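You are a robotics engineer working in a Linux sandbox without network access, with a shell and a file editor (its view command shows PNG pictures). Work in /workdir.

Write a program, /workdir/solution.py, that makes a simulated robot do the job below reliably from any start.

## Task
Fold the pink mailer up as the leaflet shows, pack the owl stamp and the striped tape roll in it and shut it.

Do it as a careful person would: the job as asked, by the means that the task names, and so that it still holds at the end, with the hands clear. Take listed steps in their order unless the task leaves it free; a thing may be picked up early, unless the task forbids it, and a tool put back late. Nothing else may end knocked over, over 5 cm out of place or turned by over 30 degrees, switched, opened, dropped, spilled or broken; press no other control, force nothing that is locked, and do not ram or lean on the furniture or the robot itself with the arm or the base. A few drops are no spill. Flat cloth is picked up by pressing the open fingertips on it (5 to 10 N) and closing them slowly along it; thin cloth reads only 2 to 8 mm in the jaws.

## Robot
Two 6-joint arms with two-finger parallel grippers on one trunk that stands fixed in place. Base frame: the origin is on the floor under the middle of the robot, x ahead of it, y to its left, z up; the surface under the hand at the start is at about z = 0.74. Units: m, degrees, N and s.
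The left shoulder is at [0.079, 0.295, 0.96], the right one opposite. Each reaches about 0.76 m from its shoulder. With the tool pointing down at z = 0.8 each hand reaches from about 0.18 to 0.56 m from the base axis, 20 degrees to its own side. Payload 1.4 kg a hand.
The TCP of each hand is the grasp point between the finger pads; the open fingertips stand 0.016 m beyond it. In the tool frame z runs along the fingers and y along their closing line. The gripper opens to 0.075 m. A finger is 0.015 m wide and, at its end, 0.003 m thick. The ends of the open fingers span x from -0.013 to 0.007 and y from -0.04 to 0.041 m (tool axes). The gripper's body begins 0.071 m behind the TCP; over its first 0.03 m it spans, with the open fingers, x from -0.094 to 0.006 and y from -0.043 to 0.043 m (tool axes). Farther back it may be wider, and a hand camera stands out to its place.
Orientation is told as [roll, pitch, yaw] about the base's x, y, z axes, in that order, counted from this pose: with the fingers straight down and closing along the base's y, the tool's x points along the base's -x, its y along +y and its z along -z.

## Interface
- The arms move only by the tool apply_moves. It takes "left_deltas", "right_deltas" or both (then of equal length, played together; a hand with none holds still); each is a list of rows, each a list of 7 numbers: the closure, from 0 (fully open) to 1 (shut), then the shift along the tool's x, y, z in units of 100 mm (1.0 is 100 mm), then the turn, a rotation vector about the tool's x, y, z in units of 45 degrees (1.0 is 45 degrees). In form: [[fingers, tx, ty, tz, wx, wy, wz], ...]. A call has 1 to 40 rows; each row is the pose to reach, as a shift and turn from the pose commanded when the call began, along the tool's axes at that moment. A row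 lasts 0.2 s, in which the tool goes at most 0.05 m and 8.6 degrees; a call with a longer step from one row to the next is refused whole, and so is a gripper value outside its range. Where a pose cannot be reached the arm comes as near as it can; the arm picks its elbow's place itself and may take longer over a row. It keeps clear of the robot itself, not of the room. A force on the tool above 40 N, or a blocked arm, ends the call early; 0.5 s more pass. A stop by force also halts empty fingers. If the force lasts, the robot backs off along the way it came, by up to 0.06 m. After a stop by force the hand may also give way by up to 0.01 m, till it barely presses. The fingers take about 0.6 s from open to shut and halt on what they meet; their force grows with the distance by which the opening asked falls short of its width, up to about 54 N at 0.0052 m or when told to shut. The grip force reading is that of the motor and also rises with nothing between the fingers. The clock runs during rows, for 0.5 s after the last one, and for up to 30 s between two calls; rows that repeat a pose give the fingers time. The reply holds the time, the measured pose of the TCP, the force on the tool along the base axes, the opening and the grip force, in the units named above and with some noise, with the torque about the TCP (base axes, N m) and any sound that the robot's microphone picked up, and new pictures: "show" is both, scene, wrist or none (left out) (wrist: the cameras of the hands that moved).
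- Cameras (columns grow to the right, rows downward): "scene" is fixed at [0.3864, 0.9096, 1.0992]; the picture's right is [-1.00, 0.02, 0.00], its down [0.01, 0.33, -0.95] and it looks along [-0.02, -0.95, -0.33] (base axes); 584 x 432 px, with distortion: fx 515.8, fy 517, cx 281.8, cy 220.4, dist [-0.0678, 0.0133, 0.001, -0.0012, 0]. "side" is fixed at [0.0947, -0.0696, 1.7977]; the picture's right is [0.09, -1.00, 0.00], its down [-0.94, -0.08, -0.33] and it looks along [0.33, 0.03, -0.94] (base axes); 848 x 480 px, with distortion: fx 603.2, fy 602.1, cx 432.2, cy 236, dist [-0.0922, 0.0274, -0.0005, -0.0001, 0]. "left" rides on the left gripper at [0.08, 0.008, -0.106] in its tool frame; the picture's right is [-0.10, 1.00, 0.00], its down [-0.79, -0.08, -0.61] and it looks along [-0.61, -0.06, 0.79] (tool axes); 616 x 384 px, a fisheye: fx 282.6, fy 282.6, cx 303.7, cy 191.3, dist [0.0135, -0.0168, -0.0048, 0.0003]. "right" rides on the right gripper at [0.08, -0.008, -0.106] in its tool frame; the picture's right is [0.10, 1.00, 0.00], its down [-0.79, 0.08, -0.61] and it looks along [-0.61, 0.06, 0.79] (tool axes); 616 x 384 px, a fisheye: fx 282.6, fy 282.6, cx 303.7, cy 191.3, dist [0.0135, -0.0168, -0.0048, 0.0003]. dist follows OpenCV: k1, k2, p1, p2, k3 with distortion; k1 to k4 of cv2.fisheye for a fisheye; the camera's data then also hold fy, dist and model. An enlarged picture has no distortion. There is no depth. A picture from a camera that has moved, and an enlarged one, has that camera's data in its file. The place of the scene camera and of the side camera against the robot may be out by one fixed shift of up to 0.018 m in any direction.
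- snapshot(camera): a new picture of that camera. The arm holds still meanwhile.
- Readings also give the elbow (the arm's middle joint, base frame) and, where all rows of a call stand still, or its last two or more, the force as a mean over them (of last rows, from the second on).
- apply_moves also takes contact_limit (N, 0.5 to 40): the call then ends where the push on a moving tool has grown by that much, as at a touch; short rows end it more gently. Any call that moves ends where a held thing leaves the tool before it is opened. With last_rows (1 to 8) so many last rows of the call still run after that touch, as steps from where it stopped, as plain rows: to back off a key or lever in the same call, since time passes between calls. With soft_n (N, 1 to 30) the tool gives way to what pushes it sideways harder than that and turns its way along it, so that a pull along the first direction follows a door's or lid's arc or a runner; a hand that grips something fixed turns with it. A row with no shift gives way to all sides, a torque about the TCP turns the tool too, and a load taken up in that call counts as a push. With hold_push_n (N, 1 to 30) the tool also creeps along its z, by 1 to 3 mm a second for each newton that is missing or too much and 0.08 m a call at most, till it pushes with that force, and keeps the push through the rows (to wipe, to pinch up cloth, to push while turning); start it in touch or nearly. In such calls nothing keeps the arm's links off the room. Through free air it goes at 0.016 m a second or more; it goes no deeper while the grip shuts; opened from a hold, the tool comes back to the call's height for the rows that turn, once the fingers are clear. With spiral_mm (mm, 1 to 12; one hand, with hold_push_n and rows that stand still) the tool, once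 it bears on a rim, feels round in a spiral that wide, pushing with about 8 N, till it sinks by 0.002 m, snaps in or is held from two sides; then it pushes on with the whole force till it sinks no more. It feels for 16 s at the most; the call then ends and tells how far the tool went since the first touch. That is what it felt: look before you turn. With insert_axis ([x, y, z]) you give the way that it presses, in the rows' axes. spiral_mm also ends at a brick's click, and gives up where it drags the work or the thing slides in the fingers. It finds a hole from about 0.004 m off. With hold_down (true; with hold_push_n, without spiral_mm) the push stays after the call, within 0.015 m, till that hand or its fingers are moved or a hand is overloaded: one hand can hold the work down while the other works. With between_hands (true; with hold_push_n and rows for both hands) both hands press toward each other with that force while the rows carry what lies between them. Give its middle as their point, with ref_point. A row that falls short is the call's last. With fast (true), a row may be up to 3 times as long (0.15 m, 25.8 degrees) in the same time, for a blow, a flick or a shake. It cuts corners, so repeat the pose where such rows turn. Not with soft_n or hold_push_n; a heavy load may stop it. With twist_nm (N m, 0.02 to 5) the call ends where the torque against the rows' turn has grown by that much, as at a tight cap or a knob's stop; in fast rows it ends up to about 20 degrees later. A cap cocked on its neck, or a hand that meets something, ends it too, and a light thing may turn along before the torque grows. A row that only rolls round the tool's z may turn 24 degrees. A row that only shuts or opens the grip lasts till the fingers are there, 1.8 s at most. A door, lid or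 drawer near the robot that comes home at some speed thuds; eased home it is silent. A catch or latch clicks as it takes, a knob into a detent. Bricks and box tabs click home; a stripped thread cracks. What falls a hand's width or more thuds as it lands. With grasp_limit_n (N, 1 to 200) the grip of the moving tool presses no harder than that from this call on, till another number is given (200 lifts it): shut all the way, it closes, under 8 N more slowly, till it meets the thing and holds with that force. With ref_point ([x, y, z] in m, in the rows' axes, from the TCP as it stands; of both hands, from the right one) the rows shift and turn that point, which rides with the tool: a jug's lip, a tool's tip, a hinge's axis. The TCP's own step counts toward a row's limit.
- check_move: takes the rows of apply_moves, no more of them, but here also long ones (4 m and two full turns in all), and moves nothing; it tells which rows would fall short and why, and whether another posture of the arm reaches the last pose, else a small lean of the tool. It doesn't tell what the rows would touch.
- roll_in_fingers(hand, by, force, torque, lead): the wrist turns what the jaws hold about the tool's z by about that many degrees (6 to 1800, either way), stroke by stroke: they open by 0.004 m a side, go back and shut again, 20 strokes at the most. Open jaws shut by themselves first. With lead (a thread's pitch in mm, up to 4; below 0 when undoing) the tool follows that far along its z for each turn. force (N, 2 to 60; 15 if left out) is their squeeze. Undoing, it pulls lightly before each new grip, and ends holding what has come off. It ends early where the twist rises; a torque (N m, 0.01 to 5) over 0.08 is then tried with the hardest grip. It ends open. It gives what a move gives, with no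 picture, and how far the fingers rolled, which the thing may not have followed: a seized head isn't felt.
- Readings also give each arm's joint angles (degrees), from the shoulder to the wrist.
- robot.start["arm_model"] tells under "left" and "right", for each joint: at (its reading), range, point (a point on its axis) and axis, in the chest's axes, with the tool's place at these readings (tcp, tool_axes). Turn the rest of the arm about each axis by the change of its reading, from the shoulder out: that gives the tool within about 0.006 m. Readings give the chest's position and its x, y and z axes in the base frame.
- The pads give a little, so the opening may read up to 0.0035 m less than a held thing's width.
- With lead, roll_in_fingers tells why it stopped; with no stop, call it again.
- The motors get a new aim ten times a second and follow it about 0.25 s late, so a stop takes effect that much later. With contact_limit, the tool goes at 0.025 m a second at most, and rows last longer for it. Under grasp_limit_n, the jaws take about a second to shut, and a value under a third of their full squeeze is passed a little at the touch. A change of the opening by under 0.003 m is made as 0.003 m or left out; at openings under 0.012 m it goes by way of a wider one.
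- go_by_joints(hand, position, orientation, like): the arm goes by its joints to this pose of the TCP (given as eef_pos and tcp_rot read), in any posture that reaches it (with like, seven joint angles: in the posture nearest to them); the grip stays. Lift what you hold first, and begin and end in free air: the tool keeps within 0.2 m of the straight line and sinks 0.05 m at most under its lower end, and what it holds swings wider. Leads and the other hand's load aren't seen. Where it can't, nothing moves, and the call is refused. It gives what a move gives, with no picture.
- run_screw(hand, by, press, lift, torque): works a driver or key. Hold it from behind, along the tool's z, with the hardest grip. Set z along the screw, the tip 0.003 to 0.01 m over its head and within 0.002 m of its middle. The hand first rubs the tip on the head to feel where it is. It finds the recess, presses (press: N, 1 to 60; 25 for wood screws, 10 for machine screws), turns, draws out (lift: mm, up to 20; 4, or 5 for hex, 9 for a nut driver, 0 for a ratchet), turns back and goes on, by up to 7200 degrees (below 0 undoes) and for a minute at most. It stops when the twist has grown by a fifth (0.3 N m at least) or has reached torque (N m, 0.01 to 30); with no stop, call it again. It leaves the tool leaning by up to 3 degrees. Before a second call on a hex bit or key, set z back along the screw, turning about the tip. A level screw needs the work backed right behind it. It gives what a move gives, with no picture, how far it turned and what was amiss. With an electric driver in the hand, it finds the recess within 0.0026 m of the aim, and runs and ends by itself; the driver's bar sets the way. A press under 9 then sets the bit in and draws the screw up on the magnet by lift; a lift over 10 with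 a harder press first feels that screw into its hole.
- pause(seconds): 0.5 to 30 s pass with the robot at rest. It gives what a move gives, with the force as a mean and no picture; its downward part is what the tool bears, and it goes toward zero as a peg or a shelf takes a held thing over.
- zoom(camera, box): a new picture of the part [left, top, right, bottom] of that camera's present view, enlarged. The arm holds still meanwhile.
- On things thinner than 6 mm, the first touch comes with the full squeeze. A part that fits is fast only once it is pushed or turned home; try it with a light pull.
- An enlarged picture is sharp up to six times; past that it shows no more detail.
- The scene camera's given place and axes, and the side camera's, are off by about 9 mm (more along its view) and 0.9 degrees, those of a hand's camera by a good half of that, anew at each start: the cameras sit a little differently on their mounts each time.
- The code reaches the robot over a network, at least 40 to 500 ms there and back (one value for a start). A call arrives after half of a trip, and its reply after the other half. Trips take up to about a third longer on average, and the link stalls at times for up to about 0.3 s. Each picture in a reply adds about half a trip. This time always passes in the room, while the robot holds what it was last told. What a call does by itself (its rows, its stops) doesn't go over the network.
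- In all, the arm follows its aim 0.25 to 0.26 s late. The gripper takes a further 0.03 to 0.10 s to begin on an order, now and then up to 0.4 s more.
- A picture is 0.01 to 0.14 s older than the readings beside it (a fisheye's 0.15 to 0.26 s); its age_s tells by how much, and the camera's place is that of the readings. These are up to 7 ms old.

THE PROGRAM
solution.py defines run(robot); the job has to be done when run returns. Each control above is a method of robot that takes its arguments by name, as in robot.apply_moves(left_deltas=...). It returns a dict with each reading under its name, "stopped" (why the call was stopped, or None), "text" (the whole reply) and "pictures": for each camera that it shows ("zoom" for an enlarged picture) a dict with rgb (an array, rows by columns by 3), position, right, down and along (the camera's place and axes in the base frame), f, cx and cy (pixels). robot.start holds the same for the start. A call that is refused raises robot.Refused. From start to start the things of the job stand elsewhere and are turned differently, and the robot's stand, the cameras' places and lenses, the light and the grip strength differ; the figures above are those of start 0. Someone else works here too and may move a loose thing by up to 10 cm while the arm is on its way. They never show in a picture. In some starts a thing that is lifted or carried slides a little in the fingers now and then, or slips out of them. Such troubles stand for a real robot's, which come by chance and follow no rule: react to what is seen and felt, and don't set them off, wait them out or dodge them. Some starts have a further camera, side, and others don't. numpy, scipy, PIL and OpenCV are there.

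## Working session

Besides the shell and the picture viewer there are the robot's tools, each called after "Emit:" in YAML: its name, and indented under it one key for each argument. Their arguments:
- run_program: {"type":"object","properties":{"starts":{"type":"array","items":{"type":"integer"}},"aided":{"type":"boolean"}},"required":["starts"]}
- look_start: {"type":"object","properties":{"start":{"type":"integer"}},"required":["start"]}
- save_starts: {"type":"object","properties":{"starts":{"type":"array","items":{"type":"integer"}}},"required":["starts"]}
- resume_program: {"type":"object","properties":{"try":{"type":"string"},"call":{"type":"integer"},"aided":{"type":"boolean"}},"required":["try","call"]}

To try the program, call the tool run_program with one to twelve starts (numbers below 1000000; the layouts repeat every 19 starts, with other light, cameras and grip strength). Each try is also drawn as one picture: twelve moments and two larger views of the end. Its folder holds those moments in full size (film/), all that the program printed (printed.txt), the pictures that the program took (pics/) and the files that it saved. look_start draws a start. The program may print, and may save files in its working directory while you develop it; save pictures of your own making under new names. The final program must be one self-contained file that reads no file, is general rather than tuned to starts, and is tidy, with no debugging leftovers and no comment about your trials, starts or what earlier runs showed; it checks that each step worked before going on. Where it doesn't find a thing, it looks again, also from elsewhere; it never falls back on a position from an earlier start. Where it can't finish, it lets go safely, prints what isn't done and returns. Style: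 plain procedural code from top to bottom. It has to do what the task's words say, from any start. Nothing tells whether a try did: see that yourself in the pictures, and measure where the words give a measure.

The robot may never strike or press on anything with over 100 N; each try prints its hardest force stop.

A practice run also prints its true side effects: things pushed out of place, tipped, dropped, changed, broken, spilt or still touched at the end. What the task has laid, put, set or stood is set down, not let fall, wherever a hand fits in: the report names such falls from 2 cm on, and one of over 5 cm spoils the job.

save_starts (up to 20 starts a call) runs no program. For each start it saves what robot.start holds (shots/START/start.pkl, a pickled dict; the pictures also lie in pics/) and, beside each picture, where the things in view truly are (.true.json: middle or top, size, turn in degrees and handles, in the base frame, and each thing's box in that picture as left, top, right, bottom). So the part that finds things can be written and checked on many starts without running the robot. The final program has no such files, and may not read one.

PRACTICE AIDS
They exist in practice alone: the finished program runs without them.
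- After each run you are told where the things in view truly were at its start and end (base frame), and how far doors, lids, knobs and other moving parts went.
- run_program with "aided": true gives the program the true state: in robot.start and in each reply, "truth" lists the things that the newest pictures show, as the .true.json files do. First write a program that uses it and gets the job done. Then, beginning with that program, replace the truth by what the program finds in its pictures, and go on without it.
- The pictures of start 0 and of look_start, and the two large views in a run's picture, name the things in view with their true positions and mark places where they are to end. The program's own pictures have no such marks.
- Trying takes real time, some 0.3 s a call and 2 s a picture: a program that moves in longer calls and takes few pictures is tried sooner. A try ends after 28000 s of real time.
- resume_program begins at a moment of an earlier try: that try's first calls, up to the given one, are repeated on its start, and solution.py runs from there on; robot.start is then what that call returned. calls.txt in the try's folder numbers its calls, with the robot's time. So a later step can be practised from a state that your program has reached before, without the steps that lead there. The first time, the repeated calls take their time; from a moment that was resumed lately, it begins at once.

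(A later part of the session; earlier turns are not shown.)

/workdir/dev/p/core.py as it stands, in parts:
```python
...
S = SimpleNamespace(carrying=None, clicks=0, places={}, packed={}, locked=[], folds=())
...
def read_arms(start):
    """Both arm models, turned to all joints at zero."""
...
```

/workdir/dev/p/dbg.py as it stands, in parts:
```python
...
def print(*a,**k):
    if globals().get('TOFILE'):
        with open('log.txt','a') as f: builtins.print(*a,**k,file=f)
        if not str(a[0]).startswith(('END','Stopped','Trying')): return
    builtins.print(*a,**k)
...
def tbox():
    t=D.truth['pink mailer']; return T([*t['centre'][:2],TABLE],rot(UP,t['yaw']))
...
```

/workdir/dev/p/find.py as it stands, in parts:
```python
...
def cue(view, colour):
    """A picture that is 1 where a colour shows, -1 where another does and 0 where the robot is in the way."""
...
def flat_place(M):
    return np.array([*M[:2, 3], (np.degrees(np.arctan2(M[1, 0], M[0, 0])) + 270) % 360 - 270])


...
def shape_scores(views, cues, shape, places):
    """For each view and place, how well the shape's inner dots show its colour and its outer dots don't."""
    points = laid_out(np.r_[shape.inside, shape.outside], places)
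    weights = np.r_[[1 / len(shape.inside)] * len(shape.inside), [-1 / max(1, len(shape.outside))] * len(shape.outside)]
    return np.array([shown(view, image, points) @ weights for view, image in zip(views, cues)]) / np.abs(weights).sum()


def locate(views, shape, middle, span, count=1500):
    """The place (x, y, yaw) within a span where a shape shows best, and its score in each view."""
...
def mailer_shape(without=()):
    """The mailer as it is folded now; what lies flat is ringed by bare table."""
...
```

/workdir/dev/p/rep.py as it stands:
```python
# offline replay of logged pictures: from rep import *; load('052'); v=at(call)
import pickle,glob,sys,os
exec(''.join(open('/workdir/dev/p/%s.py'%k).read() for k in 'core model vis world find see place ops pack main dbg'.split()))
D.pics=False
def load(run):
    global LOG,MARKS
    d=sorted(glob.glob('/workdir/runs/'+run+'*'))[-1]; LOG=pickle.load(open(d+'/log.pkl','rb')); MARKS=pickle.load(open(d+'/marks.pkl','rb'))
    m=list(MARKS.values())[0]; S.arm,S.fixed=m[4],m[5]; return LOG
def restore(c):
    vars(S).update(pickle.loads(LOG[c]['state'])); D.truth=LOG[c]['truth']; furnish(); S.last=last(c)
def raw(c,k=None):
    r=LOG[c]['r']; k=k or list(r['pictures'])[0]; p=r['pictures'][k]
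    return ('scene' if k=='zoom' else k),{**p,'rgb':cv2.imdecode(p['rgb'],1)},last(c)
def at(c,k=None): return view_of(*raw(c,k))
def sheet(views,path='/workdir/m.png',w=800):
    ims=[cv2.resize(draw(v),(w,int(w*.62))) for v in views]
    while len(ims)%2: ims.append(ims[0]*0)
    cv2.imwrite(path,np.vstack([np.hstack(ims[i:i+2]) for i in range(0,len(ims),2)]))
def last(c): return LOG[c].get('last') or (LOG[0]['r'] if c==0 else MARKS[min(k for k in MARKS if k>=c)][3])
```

Emit:
run_program:
  starts: [15,17,11,4]
  aided: true

```text
start 15: the program ran to its end; ended at 9 s after 5 calls; force stops 0; side effects: none; picture: runs/054_start15/film.png
truly, at the start (base frame, m): pink mailer middle [0.494, 0.222, 0.741], turned -68.0 degrees; owl stamp middle [0.476, -0.126, 0.753], turned -59.0 degrees; pink mailer inside top [0.498, 0.223, 0.743], turned -68.0 degrees; striped tape roll middle [0.55, -0.089, 0.753], turned 116.0 degrees; pink mailer left front ear middle [0.377, 0.29, 0.741], turned to -0.0 degrees (shut 90.0, open 0.0); pink mailer front wall middle [0.417, 0.19, 0.741], turned to 0.0 degrees (shut 90.0, open 0.0); pink mailer left outer wall middle [0.448, 0.333, 0.741], turned to -0.0 degrees (shut 90.0, open 0.0); pink mailer left wall top middle [0.435, 0.365, 0.741], turned to -0.0 degrees (shut 90.0, open 0.0); pink mailer left inner wall middle [0.422, 0.396, 0.741], turned to -0.0 degrees (shut 90.0, open 0.0); pink mailer right front ear middle [0.46, 0.091, 0.741], turned to -0.0 degrees (shut 90.0, open 0.0); pink mailer left back ear middle [0.528, 0.352, 0.741], turned to 0.0 degrees (shut 90.0, open 0.0); pink mailer back wall middle [0.571, 0.253, 0.741], turned to -0.0 degrees (shut 90.0, open 0.0); pink mailer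 right outer wall middle [0.54, 0.111, 0.741], turned to -0.0 degrees (shut 90.0, open 0.0); pink mailer right wall top middle [0.553, 0.079, 0.741], turned to -0.0 degrees (shut 90.0, open 0.0); pink mailer right back ear middle [0.61, 0.153, 0.741], turned to 0.0 degrees (shut 90.0, open 0.0); pink mailer left lid wing middle [0.607, 0.377, 0.741], turned to 0.0 degrees (shut 90.0, open 0.0)
truly, at the end (base frame, m): pink mailer middle [0.494, 0.222, 0.741], turned -68.0 degrees; owl stamp middle [0.476, -0.126, 0.753], turned -59.0 degrees; pink mailer inside top [0.498, 0.223, 0.743], turned -68.0 degrees; striped tape roll middle [0.55, -0.089, 0.753], turned 116.0 degrees; pink mailer left inner wall middle [0.422, 0.396, 0.741], turned to -0.0 degrees (shut 90.0, open 0.0); pink mailer left wall top middle [0.435, 0.365, 0.741], turned to -0.0 degrees (shut 90.0, open 0.0); pink mailer left front ear middle [0.377, 0.29, 0.741], turned to -0.0 degrees (shut 90.0, open 0.0); pink mailer left outer wall middle [0.448, 0.333, 0.741], turned to -0.0 degrees (shut 90.0, open 0.0)
truly, parts that move: pink mailer left front ear turns from 90 (shut) to 0 (open) degrees: -0 at the start, -0 to -0 on the way, -0 at the end; pink mailer front wall turns from 90 (shut) to 0 (open) degrees: 0 at the start, 0 to 0 on the way, 0 at the end; pink mailer left outer wall turns from 90 (shut) to 0 (open) degrees: -0 at the start, -0 to -0 on the way, -0 at the end; pink mailer left wall top turns from 90 (shut) to 0 (open) degrees: -0 at the start, -0 to -0 on the way, -0 at the end; pink mailer left inner wall turns from 90 (shut) to 0 (open) degrees: -0 at the start, -0 to -0 on the way, -0 at the end; pink mailer right front ear turns from 90 (shut) to 0 (open) degrees: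 -0 at the start, -0 to -0 on the way, -0 at the end; pink mailer left back ear turns from 90 (shut) to 0 (open) degrees: 0 at the start, 0 to 0 on the way, 0 at the end; pink mailer back wall turns from 90 (shut) to 0 (open) degrees: -0 at the start, -0 to -0 on the way, -0 at the end
END crash Traceback (most recent call last):
  File "solution.py", line 1985, in run
    try: _run(robot)
         ~~~~^^^^^^^
  File "solution.py", line 2024, in _run
    set_up(robot); survey(); k=0
                   ~~~~~~^^
  File "solution.py", line 1983, in survey
    if 'SAVED' not in globals(): _survey(); mark('survey')
                                 ~~~~~~~^^
  File "solution.py", line 1002, in survey
    raise Trouble('the mailer is not to be seen')
<run_path>.Trouble: the mailer is not to be seen

END cpu5 [] troubles 0

start 17: the program ran to its end; ended at 200 s after 129 calls; force stops 0; side effects: none; picture: runs/054_start17/film.png
truly, at the start (base frame, m): pink mailer middle [0.25, 0.225, 0.741], turned -73.0 degrees; owl stamp middle [0.287, -0.067, 0.753], turned -93.0 degrees; pink mailer inside top [0.253, 0.226, 0.743], turned -73.0 degrees; striped tape roll middle [0.368, -0.078, 0.753], turned 82.0 degrees; pink mailer back wall middle [0.329, 0.25, 0.741], turned to -0.0 degrees (shut 90.0, open 0.0); pink mailer left back ear middle [0.295, 0.352, 0.741], turned to 0.0 degrees (shut 90.0, open 0.0); pink mailer left outer wall middle [0.214, 0.339, 0.741], turned to -0.0 degrees (shut 90.0, open 0.0); pink mailer left wall top middle [0.203, 0.373, 0.741], turned to -0.0 degrees (shut 90.0, open 0.0); pink mailer left front ear middle [0.14, 0.303, 0.741], turned to -0.0 degrees (shut 90.0, open 0.0); pink mailer front wall middle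 [0.171, 0.2, 0.741], turned to 0.0 degrees (shut 90.0, open 0.0); pink mailer left lid wing middle [0.376, 0.369, 0.741], turned to 0.0 degrees (shut 90.0, open 0.0); pink mailer lid middle [0.407, 0.274, 0.741], turned to -0.0 degrees (shut 90.0, open 0.0); pink mailer left inner wall middle [0.193, 0.405, 0.741], turned to -0.0 degrees (shut 90.0, open 0.0); pink mailer right back ear middle [0.36, 0.147, 0.741], turned to 0.0 degrees (shut 90.0, open 0.0); pink mailer right outer wall middle [0.285, 0.11, 0.741], turned to -0.0 degrees (shut 90.0, open 0.0); pink mailer right lid wing middle [0.436, 0.179, 0.741], turned to 0.0 degrees (shut 90.0, open 0.0)
truly, at the end (base frame, m): pink mailer middle [0.249, 0.236, 0.742], turned -74.0 degrees; owl stamp middle [0.287, -0.067, 0.753], turned -93.0 degrees; pink mailer inside top [0.253, 0.237, 0.743], turned -74.0 degrees; striped tape roll middle [0.368, -0.078, 0.753], turned 82.0 degrees; pink mailer right inner wall middle [0.3, 0.056, 0.749], turned to 15.4 degrees (shut 90.0, open 0.0); pink mailer right wall top middle [0.291, 0.087, 0.742], turned to -0.6 degrees (shut 90.0, open 0.0); pink mailer right outer wall middle [0.282, 0.121, 0.742], turned to 0.0 degrees (shut 90.0, open 0.0); pink mailer right back ear middle [0.356, 0.156, 0.749], turned to 18.0 degrees (shut 90.0, open 0.0); pink mailer right front ear middle [0.2, 0.111, 0.742], turned to 0.2 degrees (shut 90.0, open 0.0); order tray middle [0.327, -0.073, 0.744], turned -98.0 degrees; pink mailer right lid wing middle [0.434, 0.185, 0.742], turned to 0.2 degrees (shut 90.0, open 0.0); pink mailer back wall middle [0.329, 0.259, 0.742], turned to -0.0 degrees (shut 90.0, open 0.0); pink mailer front wall middle [0.169, 0.214, 0.742],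 turned to 0.1 degrees (shut 90.0, open 0.0); pink mailer lid middle [0.407, 0.281, 0.742], turned to 0.0 degrees (shut 90.0, open 0.0); pink mailer tuck flap middle [0.482, 0.303, 0.742], turned to -0.0 degrees (shut 90.0, open 0.0); pink mailer left back ear middle [0.298, 0.361, 0.747], turned to 13.8 degrees (shut 90.0, open 0.0)
truly, parts that move: pink mailer back wall turns from 90 (shut) to 0 (open) degrees: -0 at the start, -0 to 0.1 on the way, -0 at the end; pink mailer left back ear turns from 90 (shut) to 0 (open) degrees: 0 at the start, 0 to 44.3 on the way, 13.8 at the end; pink mailer left outer wall turns from 90 (shut) to 0 (open) degrees: -0 at the start, -0.2 to 0.5 on the way, -0 at the end; pink mailer left wall top turns from 90 (shut) to 0 (open) degrees: -0 at the start, -2.4 to 4.5 on the way, -0.5 at the end; pink mailer left front ear turns from 90 (shut) to 0 (open) degrees: -0 at the start, -0 to 0.1 on the way, 0.1 at the end; pink mailer front wall turns from 90 (shut) to 0 (open) degrees: 0 at the start, 0 to 0.1 on the way, 0.1 at the end; pink mailer left lid wing turns from 90 (shut) to 0 (open) degrees: 0 at the start, 0 to 0.3 on the way, 0.3 at the end; pink mailer lid turns from 90 (shut) to 0 (open) degrees: -0 at the start, -0 to 0.1 on the way, 0 at the end
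END cpu11 ['survey'] troubles 0

start 11: the program ran to its end; ended at 130 s after 75 calls; force stops 0; side effects: none; picture: runs/054_start11/film.png
truly, at the start (base frame, m): pink mailer middle [0.326, 0.053, 0.741], turned -104.0 degrees; owl stamp middle [0.543, -0.182, 0.753], turned 129.0 degrees; pink mailer inside top [0.33, 0.052, 0.743], turned -104.0 degrees; striped tape roll middle [0.475, -0.227, 0.753], turned -56.0 degrees; pink mailer left outer wall middle [0.356, 0.169, 0.741], turned to -0.0 degrees (shut 90.0, open 0.0); pink mailer front wall middle [0.246, 0.073, 0.741], turned to 0.0 degrees (shut 90.0, open 0.0); pink mailer left front ear middle [0.274, 0.177, 0.741], turned to -0.0 degrees (shut 90.0, open 0.0); pink mailer left wall top middle [0.364, 0.203, 0.741], turned to -0.0 degrees (shut 90.0, open 0.0); pink mailer back wall middle [0.406, 0.032, 0.741], turned to -0.0 degrees (shut 90.0, open 0.0); pink mailer left back ear middle [0.432, 0.136, 0.741], turned to 0.0 degrees (shut 90.0, open 0.0); pink mailer left inner wall middle [0.373, 0.235, 0.741], turned to -0.0 degrees (shut 90.0, open 0.0); pink mailer right front ear middle [0.22, -0.031, 0.741], turned to -0.0 degrees (shut 90.0, open 0.0); pink mailer right outer wall middle [0.296, -0.064, 0.741], turned to -0.0 degrees (shut 90.0, open 0.0); pink mailer right inner wall middle [0.279, -0.13, 0.741], turned to -0.0 degrees (shut 90.0, open 0.0); pink mailer right back ear middle [0.378, -0.072, 0.741], turned to 0.0 degrees (shut 90.0, open 0.0); pink mailer left lid wing middle [0.51, 0.109, 0.741], turned to 0.0 degrees (shut 90.0, open 0.0)
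truly, at the end (base frame, m): pink mailer middle [0.324, 0.056, 0.742], turned -104.0 degrees; owl stamp middle [0.543, -0.182, 0.753], turned 129.0 degrees; pink mailer inside top [0.328, 0.055, 0.743], turned -104.0 degrees; striped tape roll middle [0.475, -0.227, 0.753], turned -56.0 degrees; pink mailer left inner wall middle [0.37, 0.238, 0.75], turned to 16.1 degrees (shut 90.0, open 0.0); pink mailer left wall top middle [0.362, 0.206, 0.742], turned to 0.7 degrees (shut 90.0, open 0.0); pink mailer left outer wall middle [0.353, 0.172, 0.742], turned to -0.1 degrees (shut 90.0, open 0.0); pink mailer left front ear middle [0.273, 0.179, 0.751], turned to 0.0 degrees (shut 90.0, open 0.0); pink mailer left back ear middle [0.429, 0.139, 0.747], turned to 15.1 degrees (shut 90.0, open 0.0); pink mailer front wall middle [0.246, 0.075, 0.752], turned to 18.7 degrees (shut 90.0, open 0.0); pink mailer back wall middle [0.405, 0.035, 0.742], turned to -0.1 degrees (shut 90.0, open 0.0); pink mailer left lid wing middle [0.508, 0.113, 0.742], turned to 0.3 degrees (shut 90.0, open 0.0); pink mailer lid middle [0.484, 0.016, 0.742], turned to 0.1 degrees (shut 90.0, open 0.0); pink mailer right front ear middle [0.221, -0.029, 0.751], turned to -0.0 degrees (shut 90.0, open 0.0); pink mailer right outer wall middle [0.295, -0.061, 0.742], turned to 0.0 degrees (shut 90.0, open 0.0); pink mailer right back ear middle [0.378, -0.068, 0.742], turned to 0.0 degrees (shut 90.0, open 0.0)
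truly, parts that move: pink mailer left outer wall turns from 90 (shut) to 0 (open) degrees: -0 at the start, -0.2 to 0.2 on the way, -0.1 at the end; pink mailer front wall turns from 90 (shut) to 0 (open) degrees: 0 at the start, 0 to 47.4 on the way, 18.7 at the end; pink mailer left front ear turns from 90 (shut) to 0 (open) degrees: -0 at the start, -0 to -0 on the way, 0 at the end; pink mailer left wall top turns from 90 (shut) to 0 (open) degrees: -0 at the start, -0 to 11 on the way, 0.7 at the end; pink mailer back wall turns from 90 (shut) to 0 (open) degrees: -0 at the start, -0.1 to 0.1 on the way, -0.1 at the end; pink mailer left back ear turns from 90 (shut) to 0 (open) degrees: 0 at the start, 0 to 45.2 on the way, 15.1 at the end; pink mailer left inner wall turns from 90 (shut) to 0 (open) degrees: -0 at the start, -0 to 42.5 on the way, 16.1 at the end; pink mailer right front ear turns from 90 (shut) to 0 (open) degrees: -0 at the start, -0 to -0 on the way, -0 at the end
END cpu8 ['survey'] troubles 0

start 4: the program ran to its end; ended at 163 s after 95 calls; force stops 0; side effects: none; picture: runs/054_start4/film.png
truly, at the start (base frame, m): pink mailer middle [0.31, 0.173, 0.741], turned -79.0 degrees; owl stamp middle [0.464, -0.177, 0.753], turned -169.0 degrees; pink mailer inside top [0.314, 0.174, 0.743], turned -79.0 degrees; striped tape roll middle [0.473, -0.258, 0.753], turned 6.0 degrees; pink mailer back wall middle [0.391, 0.189, 0.741], turned to -0.0 degrees (shut 90.0, open 0.0); pink mailer left back ear middle [0.369, 0.294, 0.741], turned to 0.0 degrees (shut 90.0, open 0.0); pink mailer front wall middle [0.229, 0.157, 0.741], turned to 0.0 degrees (shut 90.0, open 0.0); pink mailer right back ear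 middle [0.411, 0.083, 0.741], turned to 0.0 degrees (shut 90.0, open 0.0); pink mailer left outer wall middle [0.287, 0.291, 0.741], turned to -0.0 degrees (shut 90.0, open 0.0); pink mailer lid middle [0.471, 0.205, 0.741], turned to -0.0 degrees (shut 90.0, open 0.0); pink mailer right outer wall middle [0.333, 0.055, 0.741], turned to -0.0 degrees (shut 90.0, open 0.0); pink mailer left wall top middle [0.28, 0.325, 0.741], turned to -0.0 degrees (shut 90.0, open 0.0); pink mailer left front ear middle [0.209, 0.263, 0.741], turned to -0.0 degrees (shut 90.0, open 0.0); pink mailer left lid wing middle [0.452, 0.303, 0.741], turned to 0.0 degrees (shut 90.0, open 0.0); pink mailer right front ear middle [0.251, 0.052, 0.741], turned to -0.0 degrees (shut 90.0, open 0.0); pink mailer right wall top middle [0.34, 0.021, 0.741], turned to -0.0 degrees (shut 90.0, open 0.0)
truly, at the end (base frame, m): pink mailer middle [0.311, 0.174, 0.742], turned -80.0 degrees; owl stamp middle [0.464, -0.177, 0.753], turned -169.0 degrees; pink mailer inside top [0.315, 0.175, 0.743], turned -80.0 degrees; striped tape roll middle [0.473, -0.258, 0.753], turned 6.0 degrees; pink mailer right inner wall middle [0.345, -0.011, 0.75], turned to 16.0 degrees (shut 90.0, open 0.0); pink mailer right wall top middle [0.339, 0.022, 0.742], turned to -0.5 degrees (shut 90.0, open 0.0); pink mailer right outer wall middle [0.333, 0.056, 0.742], turned to 0.0 degrees (shut 90.0, open 0.0); pink mailer right front ear middle [0.25, 0.053, 0.742], turned to 0.1 degrees (shut 90.0, open 0.0); pink mailer right back ear middle [0.41, 0.085, 0.75], turned to 22.7 degrees (shut 90.0, open 0.0); pink mailer front wall middle [0.23, 0.159, 0.742], turned to 0.1 degrees (shut 90.0, open 0.0); pink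 mailer back wall middle [0.393, 0.189, 0.742], turned to -0.0 degrees (shut 90.0, open 0.0); pink mailer right lid wing middle [0.491, 0.105, 0.742], turned to 0.2 degrees (shut 90.0, open 0.0); pink mailer lid middle [0.473, 0.204, 0.742], turned to 0.1 degrees (shut 90.0, open 0.0); order tray middle [0.468, -0.217, 0.744], turned -174.0 degrees; pink mailer left front ear middle [0.211, 0.265, 0.742], turned to 0.1 degrees (shut 90.0, open 0.0); pink mailer left outer wall middle [0.289, 0.292, 0.742], turned to 0.1 degrees (shut 90.0, open 0.0)
truly, parts that move: pink mailer back wall turns from 90 (shut) to 0 (open) degrees: -0 at the start, -0.1 to 0.2 on the way, -0 at the end; pink mailer left back ear turns from 90 (shut) to 0 (open) degrees: 0 at the start, 0 to 45.7 on the way, 17.9 at the end; pink mailer front wall turns from 90 (shut) to 0 (open) degrees: 0 at the start, 0 to 0.1 on the way, 0.1 at the end; pink mailer right back ear turns from 90 (shut) to 0 (open) degrees: 0 at the start, 0 to 52.7 on the way, 22.7 at the end; pink mailer left outer wall turns from 90 (shut) to 0 (open) degrees: -0 at the start, -0.2 to 0.1 on the way, 0.1 at the end; pink mailer lid turns from 90 (shut) to 0 (open) degrees: -0 at the start, -0 to 0.1 on the way, 0.1 at the end; pink mailer right outer wall turns from 90 (shut) to 0 (open) degrees: -0 at the start, -0.2 to 0.2 on the way, 0 at the end; pink mailer left wall top turns from 90 (shut) to 0 (open) degrees: -0 at the start, -1 to 11 on the way, -1 at the end
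END cpu9 ['survey'] troubles 0
```

```bash
cd /workdir/runs; for d in 054*; do echo $d; grep -v -E "item|places|survey" $d/log.txt | sed -E 's/ box [-0-9,.]+//; s/ t[0-9]+//; s/^[0-9]+ //' | cut -c1-110; done | head -230
```

```text
054_start11
see sc1.00/1.00 l1.00/0.99 r0.83/0.83 e[-1 0 -1]  
VAR 0
  go left room 43/0 cost 2 [23 37 111 12 89 8] flip_ways left back ear 0.078 -1 -20
see l0.98/0.98 e[-1 0 -1]  
above in-8.4 z7.9 out4.8 z4.0 F[0.3 0.2 -1.2] o60.0 g0.0
touch in-8.4 z4.0 out4.8 z0.2 F[0.6 1.3 -4.2] o60.0 g0.1
press in-5.7 z0.6 out7.3 z-1.8 F[0 0.7 -18.7] o59.7 g0.0
closed in2.4 z0.6 out4.1 z-1.6 F[0.1 0.8 -19] o48.5 g7.0
turn in2.6 z0.6 out2.2 z0.7 F[-0.9 0.4 -18] o46.3 g9.6 lbe=2.8
turn in2.2 z0.9 out1.5 z5.8 F[-1 0 -17.2] o46.2 g9.0 lbe=9
turn in3.3 z2.4 out-2.9 z15.6 F[-0.9 -0.2 -16.4] o42.6 g16.6 lbe=21.6
turn in0.4 z3.6 out-14.3 z31.7 F[-0.3 -0.1 -15.7] o42.6 g10.9 lbe=45.2
see l1.00/1.00 sc0.99/0.99 r0.92/0.91 e[-1 0 -1] lbe:12/15.1 [60] lbe=15.1
VAR 0
  go right room 23/0 cost 2 [65 47 91 21 89 -10] flip_ways front wall -0.045 -1 -20
see r0.92/0.92 e[-4 -3 -1]  
above in-8.6 z5.4 out3.6 z1.5 F[0.6 -0.3 0.9] o75.0 g0.1
touch in-9.0 z5.8 out3.3 z2.1 F[-0.6 -0.1 -1.8] o75.0 g0.0
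press in-3.4 z-0.6 out8.7 z-2.4 F[-0.7 -1.1 -16.1] o74.8 g0.0
closed in-0.3 z-0.6 out5.7 z-2.3 F[-0.7 -1.1 -16] o68.7 g7.7
turn in-2.4 z-0.3 out3.5 z0.3 F[-0.4 -2.6 -15.2] o68.6 g6.7 fw=2
turn in-0.7 z-0.1 out2.4 z7.3 F[-0 -2.4 -14.6] o66.2 g9.5 fw=8.5
turn in-2.0 z1.0 out-2.0 z20.8 F[-0.1 -2.1 -14] o65.7 g6.3 fw=21
turn in-1.5 z0.4 out-20.8 z37.9 F[0.5 -0.6 -12.8] o57.4 g0.0 fw=3.7
see r0.85/0.92 sc1.00/1.00 l0.98/1.00 e[-3 -2 -1] fw:3/3.7 [177]
VAR 1
  go right room 20/0 cost 2 [66 46 92 21 90 -10] flip_ways front wall -0.045 -1 -20
see r0.94/0.94 e[-3 -2 -1]  
above in-8.2 z8.0 out4.0 z4.1 F[-0.2 0.1 -0.6] o75.0 g0.0
touch in-7.7 z3.4 out4.5 z-0.5 F[-0.8 0.2 -2.3] o75.0 g0.1
mid in-5.3 z-0.0 out6.7 z-2.7 F[-1.2 0.5 -15.7] o74.8 g0.0
seat in-0.7 z-0.3 out3.8 z-2.9 F[-1.2 0.5 -15.6] o67.2 g2.1
press in0.4 z-1.2 out4.9 z-3.1 F[-1.1 -0.9 -17.2] o67.2 g2.0
closed in5.0 z-1.3 out2.6 z-3.2 F[-1.2 -0.8 -17.3] o60.3 g9.3
turn in5.0 z-1.1 out2.6 z0.1 F[-0.8 -1.9 -16.5] o60.3 g9.5 fw=6.5
turn in4.4 z-1.0 out1.5 z5.9 F[-0.6 -2 -15.7] o60.2 g9.1 fw=12.1
turn in2.9 z-0.6 out-2.7 z17.8 F[-0.2 -1.7 -14.5] o60.0 g8.2 fw=23.7
turn in1.8 z-0.0 out-16.8 z38.5 F[-0.5 -0.4 -13.8] o58.6 g10.7 fw=47.4
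see r0.86/0.89 sc1.00/0.99 l0.98/0.98 e[-2 -2 -1] fw:17/18.7 [155] fw=18.7
VAR 0
  go left room 46/0 cost 0 [11 33 118 29 87 -4] flip_ways left inner wall -0.028 -1 0
see l0.96/0.96 e[-2 -2 -1]  
above in-10.2 z7.3 out4.1 z3.3 F[0.2 -0.2 -1.2] o74.9 g0.1
touch in-9.9 z3.7 out4.4 z-0.2 F[0.4 -0.1 -4.5] o74.9 g0.0
press in-7.7 z1.2 out6.4 z-1.4 F[-0.5 -0.3 -18.9] o74.7 g0.0
closed in-5.6 z1.4 out3.2 z-1.2 F[-0.6 -0.2 -19] o69.4 g9.7 lwt=0.6
turn in-6.6 z1.6 out2.2 z1.9 F[-2 -0.3 -18] o69.3 g8.6 lwt=2.1 liw=1.2
turn in-7.0 z2.0 out1.1 z9.8 F[-2.2 -0.2 -17.9] o69.1 g7.8 lwt=5.2 liw=5.1
turn in-6.1 z2.3 out-3.9 z23.1 F[-2.1 -0.2 -16.8] o66.0 g6.6 lwt=11 liw=12
turn in-6.7 z2.5 out-21.4 z43.3 F[-1.1 -0.1 -15.2] o61.3 g7.2 lwt=5.7 liw=42.5
see l0.94/0.97 sc0.99/0.98 r0.91/0.88 e[-3 -4 -1] liw:16/16.1 [72] lwt=0.7 liw=16.1
MARK end fw=18.7 lbe=15.1 liw=16.1
054_start15
see sc?0.34/0.36 l?0.27/0.17 r?0.37/0.25 e[81 36 -113]  
see sc?0.34/0.36 l?0.27/0.18 r?0.37/0.25 e[81 35 -112]  
END crash Traceback (most recent call last):
  File "solution.py", line 1985, in run
    try: _run(robot)
         ~~~~^^^^^^^
  File "solution.py", line 2024, in _run
                   ~~~~~~^^
                                 ~~~~~~~^^
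    raise Trouble('the mailer is not to be seen')
<run_path>.Trouble: the mailer is not to be seen

END cpu5 [] troubles 0
MARK end
054_start17
see sc0.97/0.97 l0.99/0.99 r?0.24/0.04 e[7 3 0]  
see r0.96/0.96 e[7 2 1]  
VAR 0
  go left room 37/0 cost 0 [-15 26 131 23 86 2] flip_ways left back ear 0.078 -1 0
see l0.97/0.97 e[5 1 1]  
above in-8.1 z7.6 out5.1 z3.7 F[-0.3 -0 0] o60.0 g0.1
touch in-7.6 z4.8 out5.6 z0.9 F[0.1 -0.3 -5.3] o60.0 g0.0
press in-5.8 z2.9 out7.0 z0.6 F[-1.1 -0.6 -19.2] o59.6 g0.0
closed in0.6 z2.4 out3.8 z0.4 F[-1 -0.7 -19.1] o49.9 g9.6
turn in-0.5 z2.7 out2.5 z3.3 F[-2 -0.6 -17.6] o49.7 g9.3 lbe=3.2
turn in-1.0 z3.2 out1.5 z8.8 F[-2.1 -0.5 -17.3] o49.5 g7.8 lbe=9.7
turn in1.4 z3.4 out-5.5 z16.4 F[-1.7 -0.3 -14.9] o41.9 g0.1 lbe=0.1 low=0.5
turn in-2.0 z3.7 out-17.5 z31.0 F[-0.2 -0.1 -13.6] o41.4 g0.1
see l0.99/0.98 sc0.95/0.96 r0.70/0.67 e[6 1 0] lbe:2/3.3 [50] lbe=3.3
VAR 1
  go left room 36/0 cost 0 [-15 26 131 23 86 2] flip_ways left back ear 0.078 -1 0
see l0.97/0.97 e[5 2 0]  
above in-7.5 z8.2 out4.9 z4.2 F[0.1 -0.3 -1.8] o59.3 g0.1
touch in-7.5 z2.8 out5.0 z-1.2 F[0.2 -0.3 -4.4] o59.3 g0.0
mid in-6.2 z1.4 out6.1 z-1.9 F[0.3 -0.6 -17.1] o59.1 g0.0
seat in-0.9 z0.8 out4.8 z-1.7 F[0.6 -0.6 -17] o52.4 g1.9
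press in0.2 z0.8 out5.8 z-1.5 F[-0.7 -0.6 -18.8] o52.4 g2.4
closed in2.9 z0.7 out3.5 z-1.6 F[-0.7 -0.6 -18.6] o47.4 g10.2
turn in1.5 z0.5 out1.9 z0.6 F[-1.8 -0.6 -16.8] o47.1 g9.7 lbe=6
turn in1.1 z1.1 out1.1 z6.0 F[-1.8 -0.5 -16.4] o46.9 g8.8 lbe=12.4
turn in0.9 z1.6 out-3.8 z15.2 F[-1.5 -0.4 -15.2] o44.2 g9.3 lbe=21.2
turn in-1.8 z1.6 out-15.3 z30.3 F[-0.3 -0.2 -14] o43.9 g7.7 lbe=44.3
see l0.97/0.99 sc0.93/0.93 r0.66/0.63 e[6 3 0] lbe:14/17.1 [42] lbe=17.1
VAR 0
  go left room 59/0 cost 0 [23 40 105 37 93 40] flip_ways right back ear 0.078 1 0
see l0.94/0.94 e[6 2 0]  
above in-8.5 z8.3 out4.7 z4.4 F[0.2 0 -0.4] o60.0 g0.1
touch in-8.0 z3.4 out4.9 z-0.6 F[0.3 -0.2 -2.2] o59.8 g0.1
press in-7.9 z1.3 out4.9 z-2.2 F[1 -0.5 -16.9] o59.6 g0.0
closed in-3.5 z0.8 out3.3 z-2.0 F[0.8 -0.4 -16.8] o53.6 g10.6
turn in-4.7 z1.3 out2.2 z0.6 F[1.8 -0.6 -16] o53.6 g9.7 rbe=2.6
turn in-4.7 z1.1 out1.8 z5.7 F[1.8 -0.6 -15.4] o53.4 g8.4 rbe=9.4
turn in-2.0 z0.7 out-7.6 z13.3 F[0.9 -0.7 -13.4] o43.0 g0.0 rbe=4.4
turn in-3.7 z0.1 out-20.0 z25.0 F[-2.2 -0.6 -10] o39.3 g0.1
see l1.00/0.99 sc0.96/0.96 r0.70/0.65 e[6 2 1] rbe:4/4.4 [49]
VAR 1
  go left room 59/0 cost 0 [23 40 105 37 93 41] flip_ways right back ear 0.078 1 0
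see l0.95/0.95 e[6 1 1]  
above in-8.5 z7.8 out4.3 z4.2 F[-0.1 -0.1 -1.5] o59.6 g0.2
touch in-8.1 z2.8 out4.7 z-0.8 F[-0 -0.2 -3.1] o59.6 g0.2
mid in-8.3 z1.9 out4.2 z-1.8 F[-0.2 -0.5 -16.7] o59.3 g0.1
seat in-2.3 z1.0 out2.6 z-1.9 F[-0.5 -0.4 -16.4] o51.7 g3.4
press in-2.0 z0.9 out2.9 z-2.0 F[0.6 -0.5 -18] o51.7 g2.9
closed in-0.8 z0.9 out2.3 z-1.8 F[0.6 -0.5 -18] o49.9 g13.1
turn in-1.9 z1.1 out1.3 z0.8 F[1.5 -0.7 -17.1] o49.9 g11.9 rbe=8
turn in-2.4 z1.0 out0.2 z5.8 F[1.5 -0.7 -16.5] o49.5 g10.0 rbe=14.6
turn in0.2 z1.3 out-4.7 z14.3 F[0.8 -0.6 -14.7] o43.7 g16.9 rbe=22.5
turn in-2.1 z0.7 out-15.7 z29.0 F[-3 -0.6 -11.3] o43.5 g10.3 rbe=46
see l0.98/0.97 sc0.96/0.96 r0.70/0.64 e[6 1 0] rbe:18/18.1 [47] rbe=18.1
VAR 1
  go left room 23/0 cost 10 [-30 37 121 42 92 -13] flip_ways left inner wall 0.028 -1 20
see l0.86/0.86 e[4 1 1]   low=0
above in-10.5 z8.3 out3.9 z4.5 F[-0.3 -0.8 -1.5] o75.0 g0.1
touch in-10.1 z4.9 out4.3 z1.1 F[-0.3 -2 -4.6] o75.0 g0.1
mid in-9.3 z2.0 out4.8 z-0.8 F[-0.3 -2 -17.2] o74.7 g0.1
seat in-2.7 z1.5 out3.5 z-0.8 F[0.1 -1.9 -16.9] o66.7 g0.3
press in-2.1 z1.1 out4.0 z-0.8 F[-1.2 -1.8 -18.5] o66.7 g0.0
closed in3.0 z1.1 out3.1 z-0.6 F[-0.9 -1.7 -18.5] o60.7 g6.6 liw=0.5
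turn in2.8 z0.9 out3.0 z2.5 F[-1.8 -1.2 -17.4] o60.7 g7.0 liw=3.4
turn in4.0 z1.4 out1.0 z8.9 F[-1.7 -1 -16.7] o58.0 g7.2 liw=9.4
turn in5.9 z1.6 out-2.3 z20.9 F[-0.7 -0.4 -14.8] o55.7 g0.0 lwt=-2 liw=2.2
turn in3.0 z1.6 out-17.1 z39.4 F[2 0.5 -12.3] o55.2 g0.1
see l?0.22/0.89 sc0.94/0.95 r0.69/0.64 e[4 0 0] liw:3/4.3 [42] lbe=15.1 lwt=-1.4 liw=4.3
VAR 0
  go left room 22/0 cost 10 [-31 37 122 42 92 -13] flip_ways left inner wall 0.028 -1 20
see l0.87/0.87 e[4 0 0]  
above in-9.8 z7.9 out4.6 z4.2 F[0.1 -0.4 -0.7] o75.0 g0.0
touch in-9.8 z5.1 out4.6 z1.4 F[0.1 -1.6 -4] o75.0 g0.0
press in-8.0 z1.8 out6.2 z-0.2 F[-1.2 -1.6 -18.4] o74.7 g0.1 lwt=-0.1
closed in2.2 z1.0 out3.3 z-0.6 F[-0.7 -1.3 -17.9] o61.6 g11.4 liw=5.3
turn in2.1 z1.4 out3.0 z3.2 F[-1.5 -1 -17.1] o61.4 g10.6 liw=8.3
turn in1.6 z1.5 out1.8 z9.4 F[-1.6 -0.6 -16.4] o61.2 g9.0 lwt=0.7 liw=13.5
turn in0.2 z2.0 out-2.9 z22.1 F[-1.2 -0.4 -15.1] o60.7 g6.2 lwt=4.5 liw=22.5
turn in1.6 z3.7 out-18.5 z41.4 F[1.6 0.5 -13.1] o55.2 g9.6 lwt=1.3 liw=49.7
see l?0.31/0.74 sc0.92/0.93 r0.66/0.62 e[5 0 0] liw:19/21.5 [37] lbe=13.8 lwt=-0.5 liw=21.5
VAR 1
  go left room 26/0 cost 3 [36 43 99 40 92 53] flip_ways right inner wall 0.028 1 0
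see l0.88/0.88 e[4 1 0]  
above in-9.9 z8.2 out4.5 z4.4 F[0.2 -0.3 -1.3] o75.0 g0.1
touch in-9.0 z4.5 out5.5 z0.9 F[0.4 -0.6 -3.5] o75.0 g0.1
mid in-9.3 z3.2 out4.8 z-0.4 F[0.2 -0.7 -17] o74.7 g0.0
seat in-5.5 z2.9 out1.8 z-0.2 F[0.1 -0.6 -17] o67.9 g6.6 rwt=0.7
press in-5.0 z2.8 out2.0 z-0.3 F[1.4 -0.8 -18.6] o67.6 g5.8
closed in-3.8 z2.8 out1.7 z-0.1 F[1.3 -0.7 -18.6] o66.0 g13.1 rwt=1.2 riw=-0.6
turn in-4.0 z2.8 out1.3 z3.2 F[2.4 -0.9 -17.7] o65.8 g12.1 rwt=1.9 riw=1.6
turn in-4.7 z2.7 out-0.1 z9.9 F[2.4 -0.9 -17.2] o65.5 g11.4 rwt=4.7 riw=5.3
turn in-4.9 z2.2 out-3.5 z22.2 F[1.8 -0.8 -15.1] o65.1 g8.8 rwt=10.7 riw=11.7
turn in-4.9 z1.8 out-22.6 z39.2 F[-3.4 -0.5 -10] o56.8 g7.1 rwt=4.3 riw=40.8
see l1.00/0.98 sc0.97/0.98 r0.65/0.72 e[4 1 0] riw:14/15.4 [105] rwt=-0.6 riw=15.4
MARK end lbe=13.8 liw=21.5 rbe=18 riw=15.4
054_start4
see sc1.00/1.00 l0.96/0.97 r0.70/0.70 e[5 -1 1]  
VAR 0
  go left room 40/0 cost 1 [-1 29 125 16 88 11] flip_ways left back ear 0.078 -1 -10
see l0.98/0.98 e[10 -1 1]  
above in-7.6 z6.8 out5.7 z3.0 F[-0 -0.1 0.3] o60.1 g0.0
touch in-8.0 z5.3 out5.3 z1.6 F[0.4 0.3 -4] o60.1 g0.4
press in-5.2 z3.4 out7.9 z1.3 F[-0.7 -0.4 -18.7] o59.8 g0.1
closed in-0.8 z3.3 out4.2 z1.4 F[-0.8 -0.4 -18.7] o51.7 g9.1
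turn in-2.0 z3.1 out3.0 z3.2 F[-2 -0.7 -16.8] o51.7 g8.8 lbe=2.7
turn in-1.9 z3.6 out2.5 z8.9 F[-2.1 -0.5 -16.6] o51.4 g8.2 lbe=9.3
turn in2.6 z4.8 out-1.3 z19.1 F[-1.4 -0.7 -15.3] o45.1 g6.2 lbe=22
turn in1.5 z6.6 out-13.8 z35.4 F[0.2 -0.6 -14.5] o42.6 g14.6 lbe=45.7
see l0.97/0.98 sc0.98/0.98 r0.80/0.76 e[11 -2 1] lbe:15/17.9 [48] lbe=17.9
VAR 1
  go left room 46/0 cost 0 [28 56 76 51 93 40] flip_ways right back ear 0.078 1 0
see l0.97/0.97 e[11 -2 1]  
above in-7.9 z7.6 out5.1 z3.8 F[0.2 -0.2 0.3] o59.8 g0.1
touch in-6.9 z3.5 out5.9 z-0.4 F[0.3 -0.1 -1.3] o59.6 g0.1
mid in-7.6 z2.4 out4.9 z-1.6 F[-0.1 -0.6 -15.3] o59.4 g0.1
seat in-2.2 z1.4 out3.1 z-1.7 F[-0.4 -0.6 -15] o52.1 g3.2
press in-1.7 z1.3 out3.6 z-1.7 F[0.6 -0.7 -16.6] o52.1 g3.1
closed in-1.2 z1.2 out1.6 z-1.6 F[0.6 -0.8 -16.6] o49.6 g8.8
turn in-2.4 z1.5 out0.5 z1.1 F[1.4 -0.8 -16] o49.6 g8.7 rbe=3.2
turn in-3.0 z1.4 out-0.6 z5.9 F[1.5 -0.9 -15.7] o49.3 g7.8 rbe=9.4
turn in-1.0 z1.0 out-8.0 z12.9 F[1 -1.1 -14.1] o41.4 g0.1 rbe=4.3
turn in-2.5 z1.1 out-17.9 z27.2 F[-1.1 -1.1 -12.2] o40.7 g0.0
see l0.96/0.96 sc1.00/1.00 r0.70/0.67 e[11 -1 1] lbe:15/17.9 rbe:4/4.3 [67]
VAR 0
  go left room 46/0 cost 0 [28 55 76 51 93 40] flip_ways right back ear 0.078 1 0
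see l0.96/0.96 e[11 -1 1]  
above in-7.7 z7.2 out4.7 z3.7 F[-0.1 -0.1 -1.1] o59.2 g0.1
touch in-7.9 z3.9 out4.5 z0.3 F[0.1 -0.1 -3] o59.2 g0.0
press in-8.0 z2.1 out4.0 z-1.2 F[0.4 -0.8 -18.5] o58.8 g0.1
closed in-0.6 z1.9 out2.4 z-0.8 F[0.3 -0.6 -18.5] o49.8 g6.9 rbe=7.5
turn in0.2 z1.8 out1.0 z1.5 F[1.2 -0.8 -17.7] o47.5 g10.3 rbe=10.3
turn in-0.5 z1.9 out-0.1 z6.3 F[1.4 -0.8 -17.4] o47.3 g8.9 rbe=16.5
turn in0.6 z1.9 out-4.1 z15.3 F[0.8 -0.9 -16] o44.1 g8.7 rbe=28.8
turn in-0.5 z2.9 out-15.4 z30.2 F[-0.8 -0.9 -14] o42.0 g12.1 rbe=52.7
see l0.96/0.96 sc1.00/1.00 r0.71/0.68 e[11 -1 0] lbe:15/17.9 rbe:22/22.7 [68] rbe=22.7
VAR 0
  go left room 42/0 cost 1 [-15 29 126 25 87 -3] flip_ways left inner wall 0.028 -1 0
see l0.95/0.95 e[9 -0 0] lbe:15/17.9 
above in-9.6 z8.0 out4.3 z4.1 F[-0.3 -0.2 -1.9] o74.5 g0.0
touch in-9.7 z3.9 out4.2 z0.1 F[-0.2 -0.5 -5.3] o74.5 g0.2
press in-8.2 z2.4 out5.6 z0.0 F[-1.7 -1.3 -19.5] o74.3 g0.1
closed in-4.8 z2.3 out3.4 z0.1 F[-1.6 -1.3 -19.5] o68.7 g7.4 lwt=0.8
turn in-6.0 z2.1 out2.0 z2.6 F[-3.1 -1.2 -17.8] o68.5 g6.9 lwt=2 liw=1.1
turn in-4.0 z2.4 out1.4 z10.3 F[-3 -1 -17.4] o66.4 g10.9 lwt=5 liw=5.2
turn in-5.2 z2.7 out-3.2 z23.7 F[-3 -0.8 -16.1] o65.9 g8.3 lwt=11 liw=12
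turn in-1.6 z4.3 out-20.6 z42.5 F[-0.5 -0.6 -13.7] o56.3 g1.1 lwt=0.9 liw=45.1
see l0.88/0.96 sc0.96/0.97 r0.74/0.73 e[10 -1 0] lbe:15/17.9 liw:15/18.3 [78] lwt=-1 liw=18.3
VAR 1
  go left room 34/0 cost 1 [42 59 72 58 84 53] flip_ways right inner wall -0.028 1 -10
see l0.97/0.97 e[9 -0 0] lbe:15/17.9 liw:15/18.3 
above in-10.4 z5.8 out4.0 z1.9 F[0.1 0.1 0.8] o75.0 g0.2
touch in-10.2 z5.3 out4.2 z1.5 F[0.2 -0.2 -1.1] o75.0 g0.1
mid in-9.4 z2.8 out4.8 z-0.7 F[-0.4 -0.9 -14.6] o74.8 g0.1
seat in-4.3 z2.2 out2.3 z-0.5 F[-0.6 -0.9 -14.4] o67.2 g2.8 rwt=0.5
press in-3.8 z2.2 out2.5 z-0.5 F[0.7 -0.9 -16.2] o66.8 g0.5
closed in-0.5 z1.6 out1.4 z-0.6 F[0.5 -0.8 -16] o62.4 g8.6 rwt=-0 riw=0.8
turn in-1.0 z1.8 out0.9 z2.6 F[1.5 -0.9 -15.1] o62.4 g8.0 riw=3.4
turn in-1.5 z2.2 out-0.2 z9.5 F[1.4 -0.9 -14.8] o62.2 g6.9 rwt=1.7 riw=8.1
turn in-0.6 z2.4 out-4.7 z21.0 F[0.6 -0.6 -13.5] o59.4 g6.9 rwt=4.3 riw=17.4
turn in-0.9 z2.9 out-18.9 z40.4 F[-3.6 0.1 -10.5] o56.7 g8.4 rwt=2.5 riw=42.5
see l1.00/0.97 sc0.99/0.99 r0.67/0.68 e[9 -0 1] lbe:15/17.9 liw:15/18.3 riw:15/16 [109] rwt=-0.5 riw=16
```

```bash
cd /workdir/dev/p; python3 - <<'E'
s=open('rep.py').read()
s=s.replace("    m=list(MARKS.values())[0]; S.arm,S.fixed=m[4],m[5]; return LOG","    read_arms(LOG[0]['r']); S.fixed={k:{**p,'rgb':cv2.imdecode(p['rgb'],1)} for k,p in LOG[0]['r']['pictures'].items() if k=='scene'}; return LOG")
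open('rep.py','w').write(s)
E
cat > /tmp/a.py <<'E'
exec(open('/workdir/dev/p/rep.py').read())
L=load('054_start15'); restore(5); views=[at(c) for c in (3,4,5)]
sh=mailer_shape(); cues=[cue(v,'pink') for v in views]; tr=flat_place(tbox())
print(shape_scores(views,cues,sh,tr[None]).T)
for n in (3000,30000): print(locate(views,sh,(0.4,0.1,-90),(0.3,0.4,180),n))
for v in views:
    for n in (3000,10000,30000): t=time.time(); print(v.name,n,locate([v],sh,(0.4,0.1,-90),(0.3,0.4,180),n),round(time.time()-t,1))
cv2.imwrite('/workdir/m.png',np.hstack([np.vstack([cv2.resize(v.pic['rgb'][...,::-1],(520,340)),cv2.resize(np.dstack([(c*127+127).astype(np.uint8)]*3),(520,340))]) for v,c in zip(views,cues)]))
E
python3 /tmp/a.py
```

```text
[[0.447387 0.213455 0.0815845]]
(array([0.575252, 0.257833, -180.666]), array([0.384194, 0.302024, 0.275344]))
(array([0.575276, 0.25734, -180.454]), array([0.386787, 0.301852, 0.273905]))
scene 3000 (array([0.48387, 0.211768, -67.402]), array([0.907757])) 0.1
scene 10000 (array([0.483875, 0.211547, -67.2958]), array([0.908821])) 0.2
scene 30000 (array([0.483666, 0.211351, -67.3109]), array([0.908739])) 0.7
left 3000 (array([0.540054, 0.221218, -63.6604]), array([0.513688])) 0.1
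left 10000 (array([0.540374, 0.221327, -63.5776]), array([0.515189])) 0.3
left 30000 (array([0.5402, 0.221329, -63.5394]), array([0.515545])) 1.1
right 3000 (array([0.59093, 0.263218, -65.0546]), array([0.422555])) 0.1
right 10000 (array([0.591387, 0.263268, -65.1235]), array([0.422607])) 0.3
right 30000 (array([0.591088, 0.263421, -65.1293]), array([0.423002])) 0.7
```

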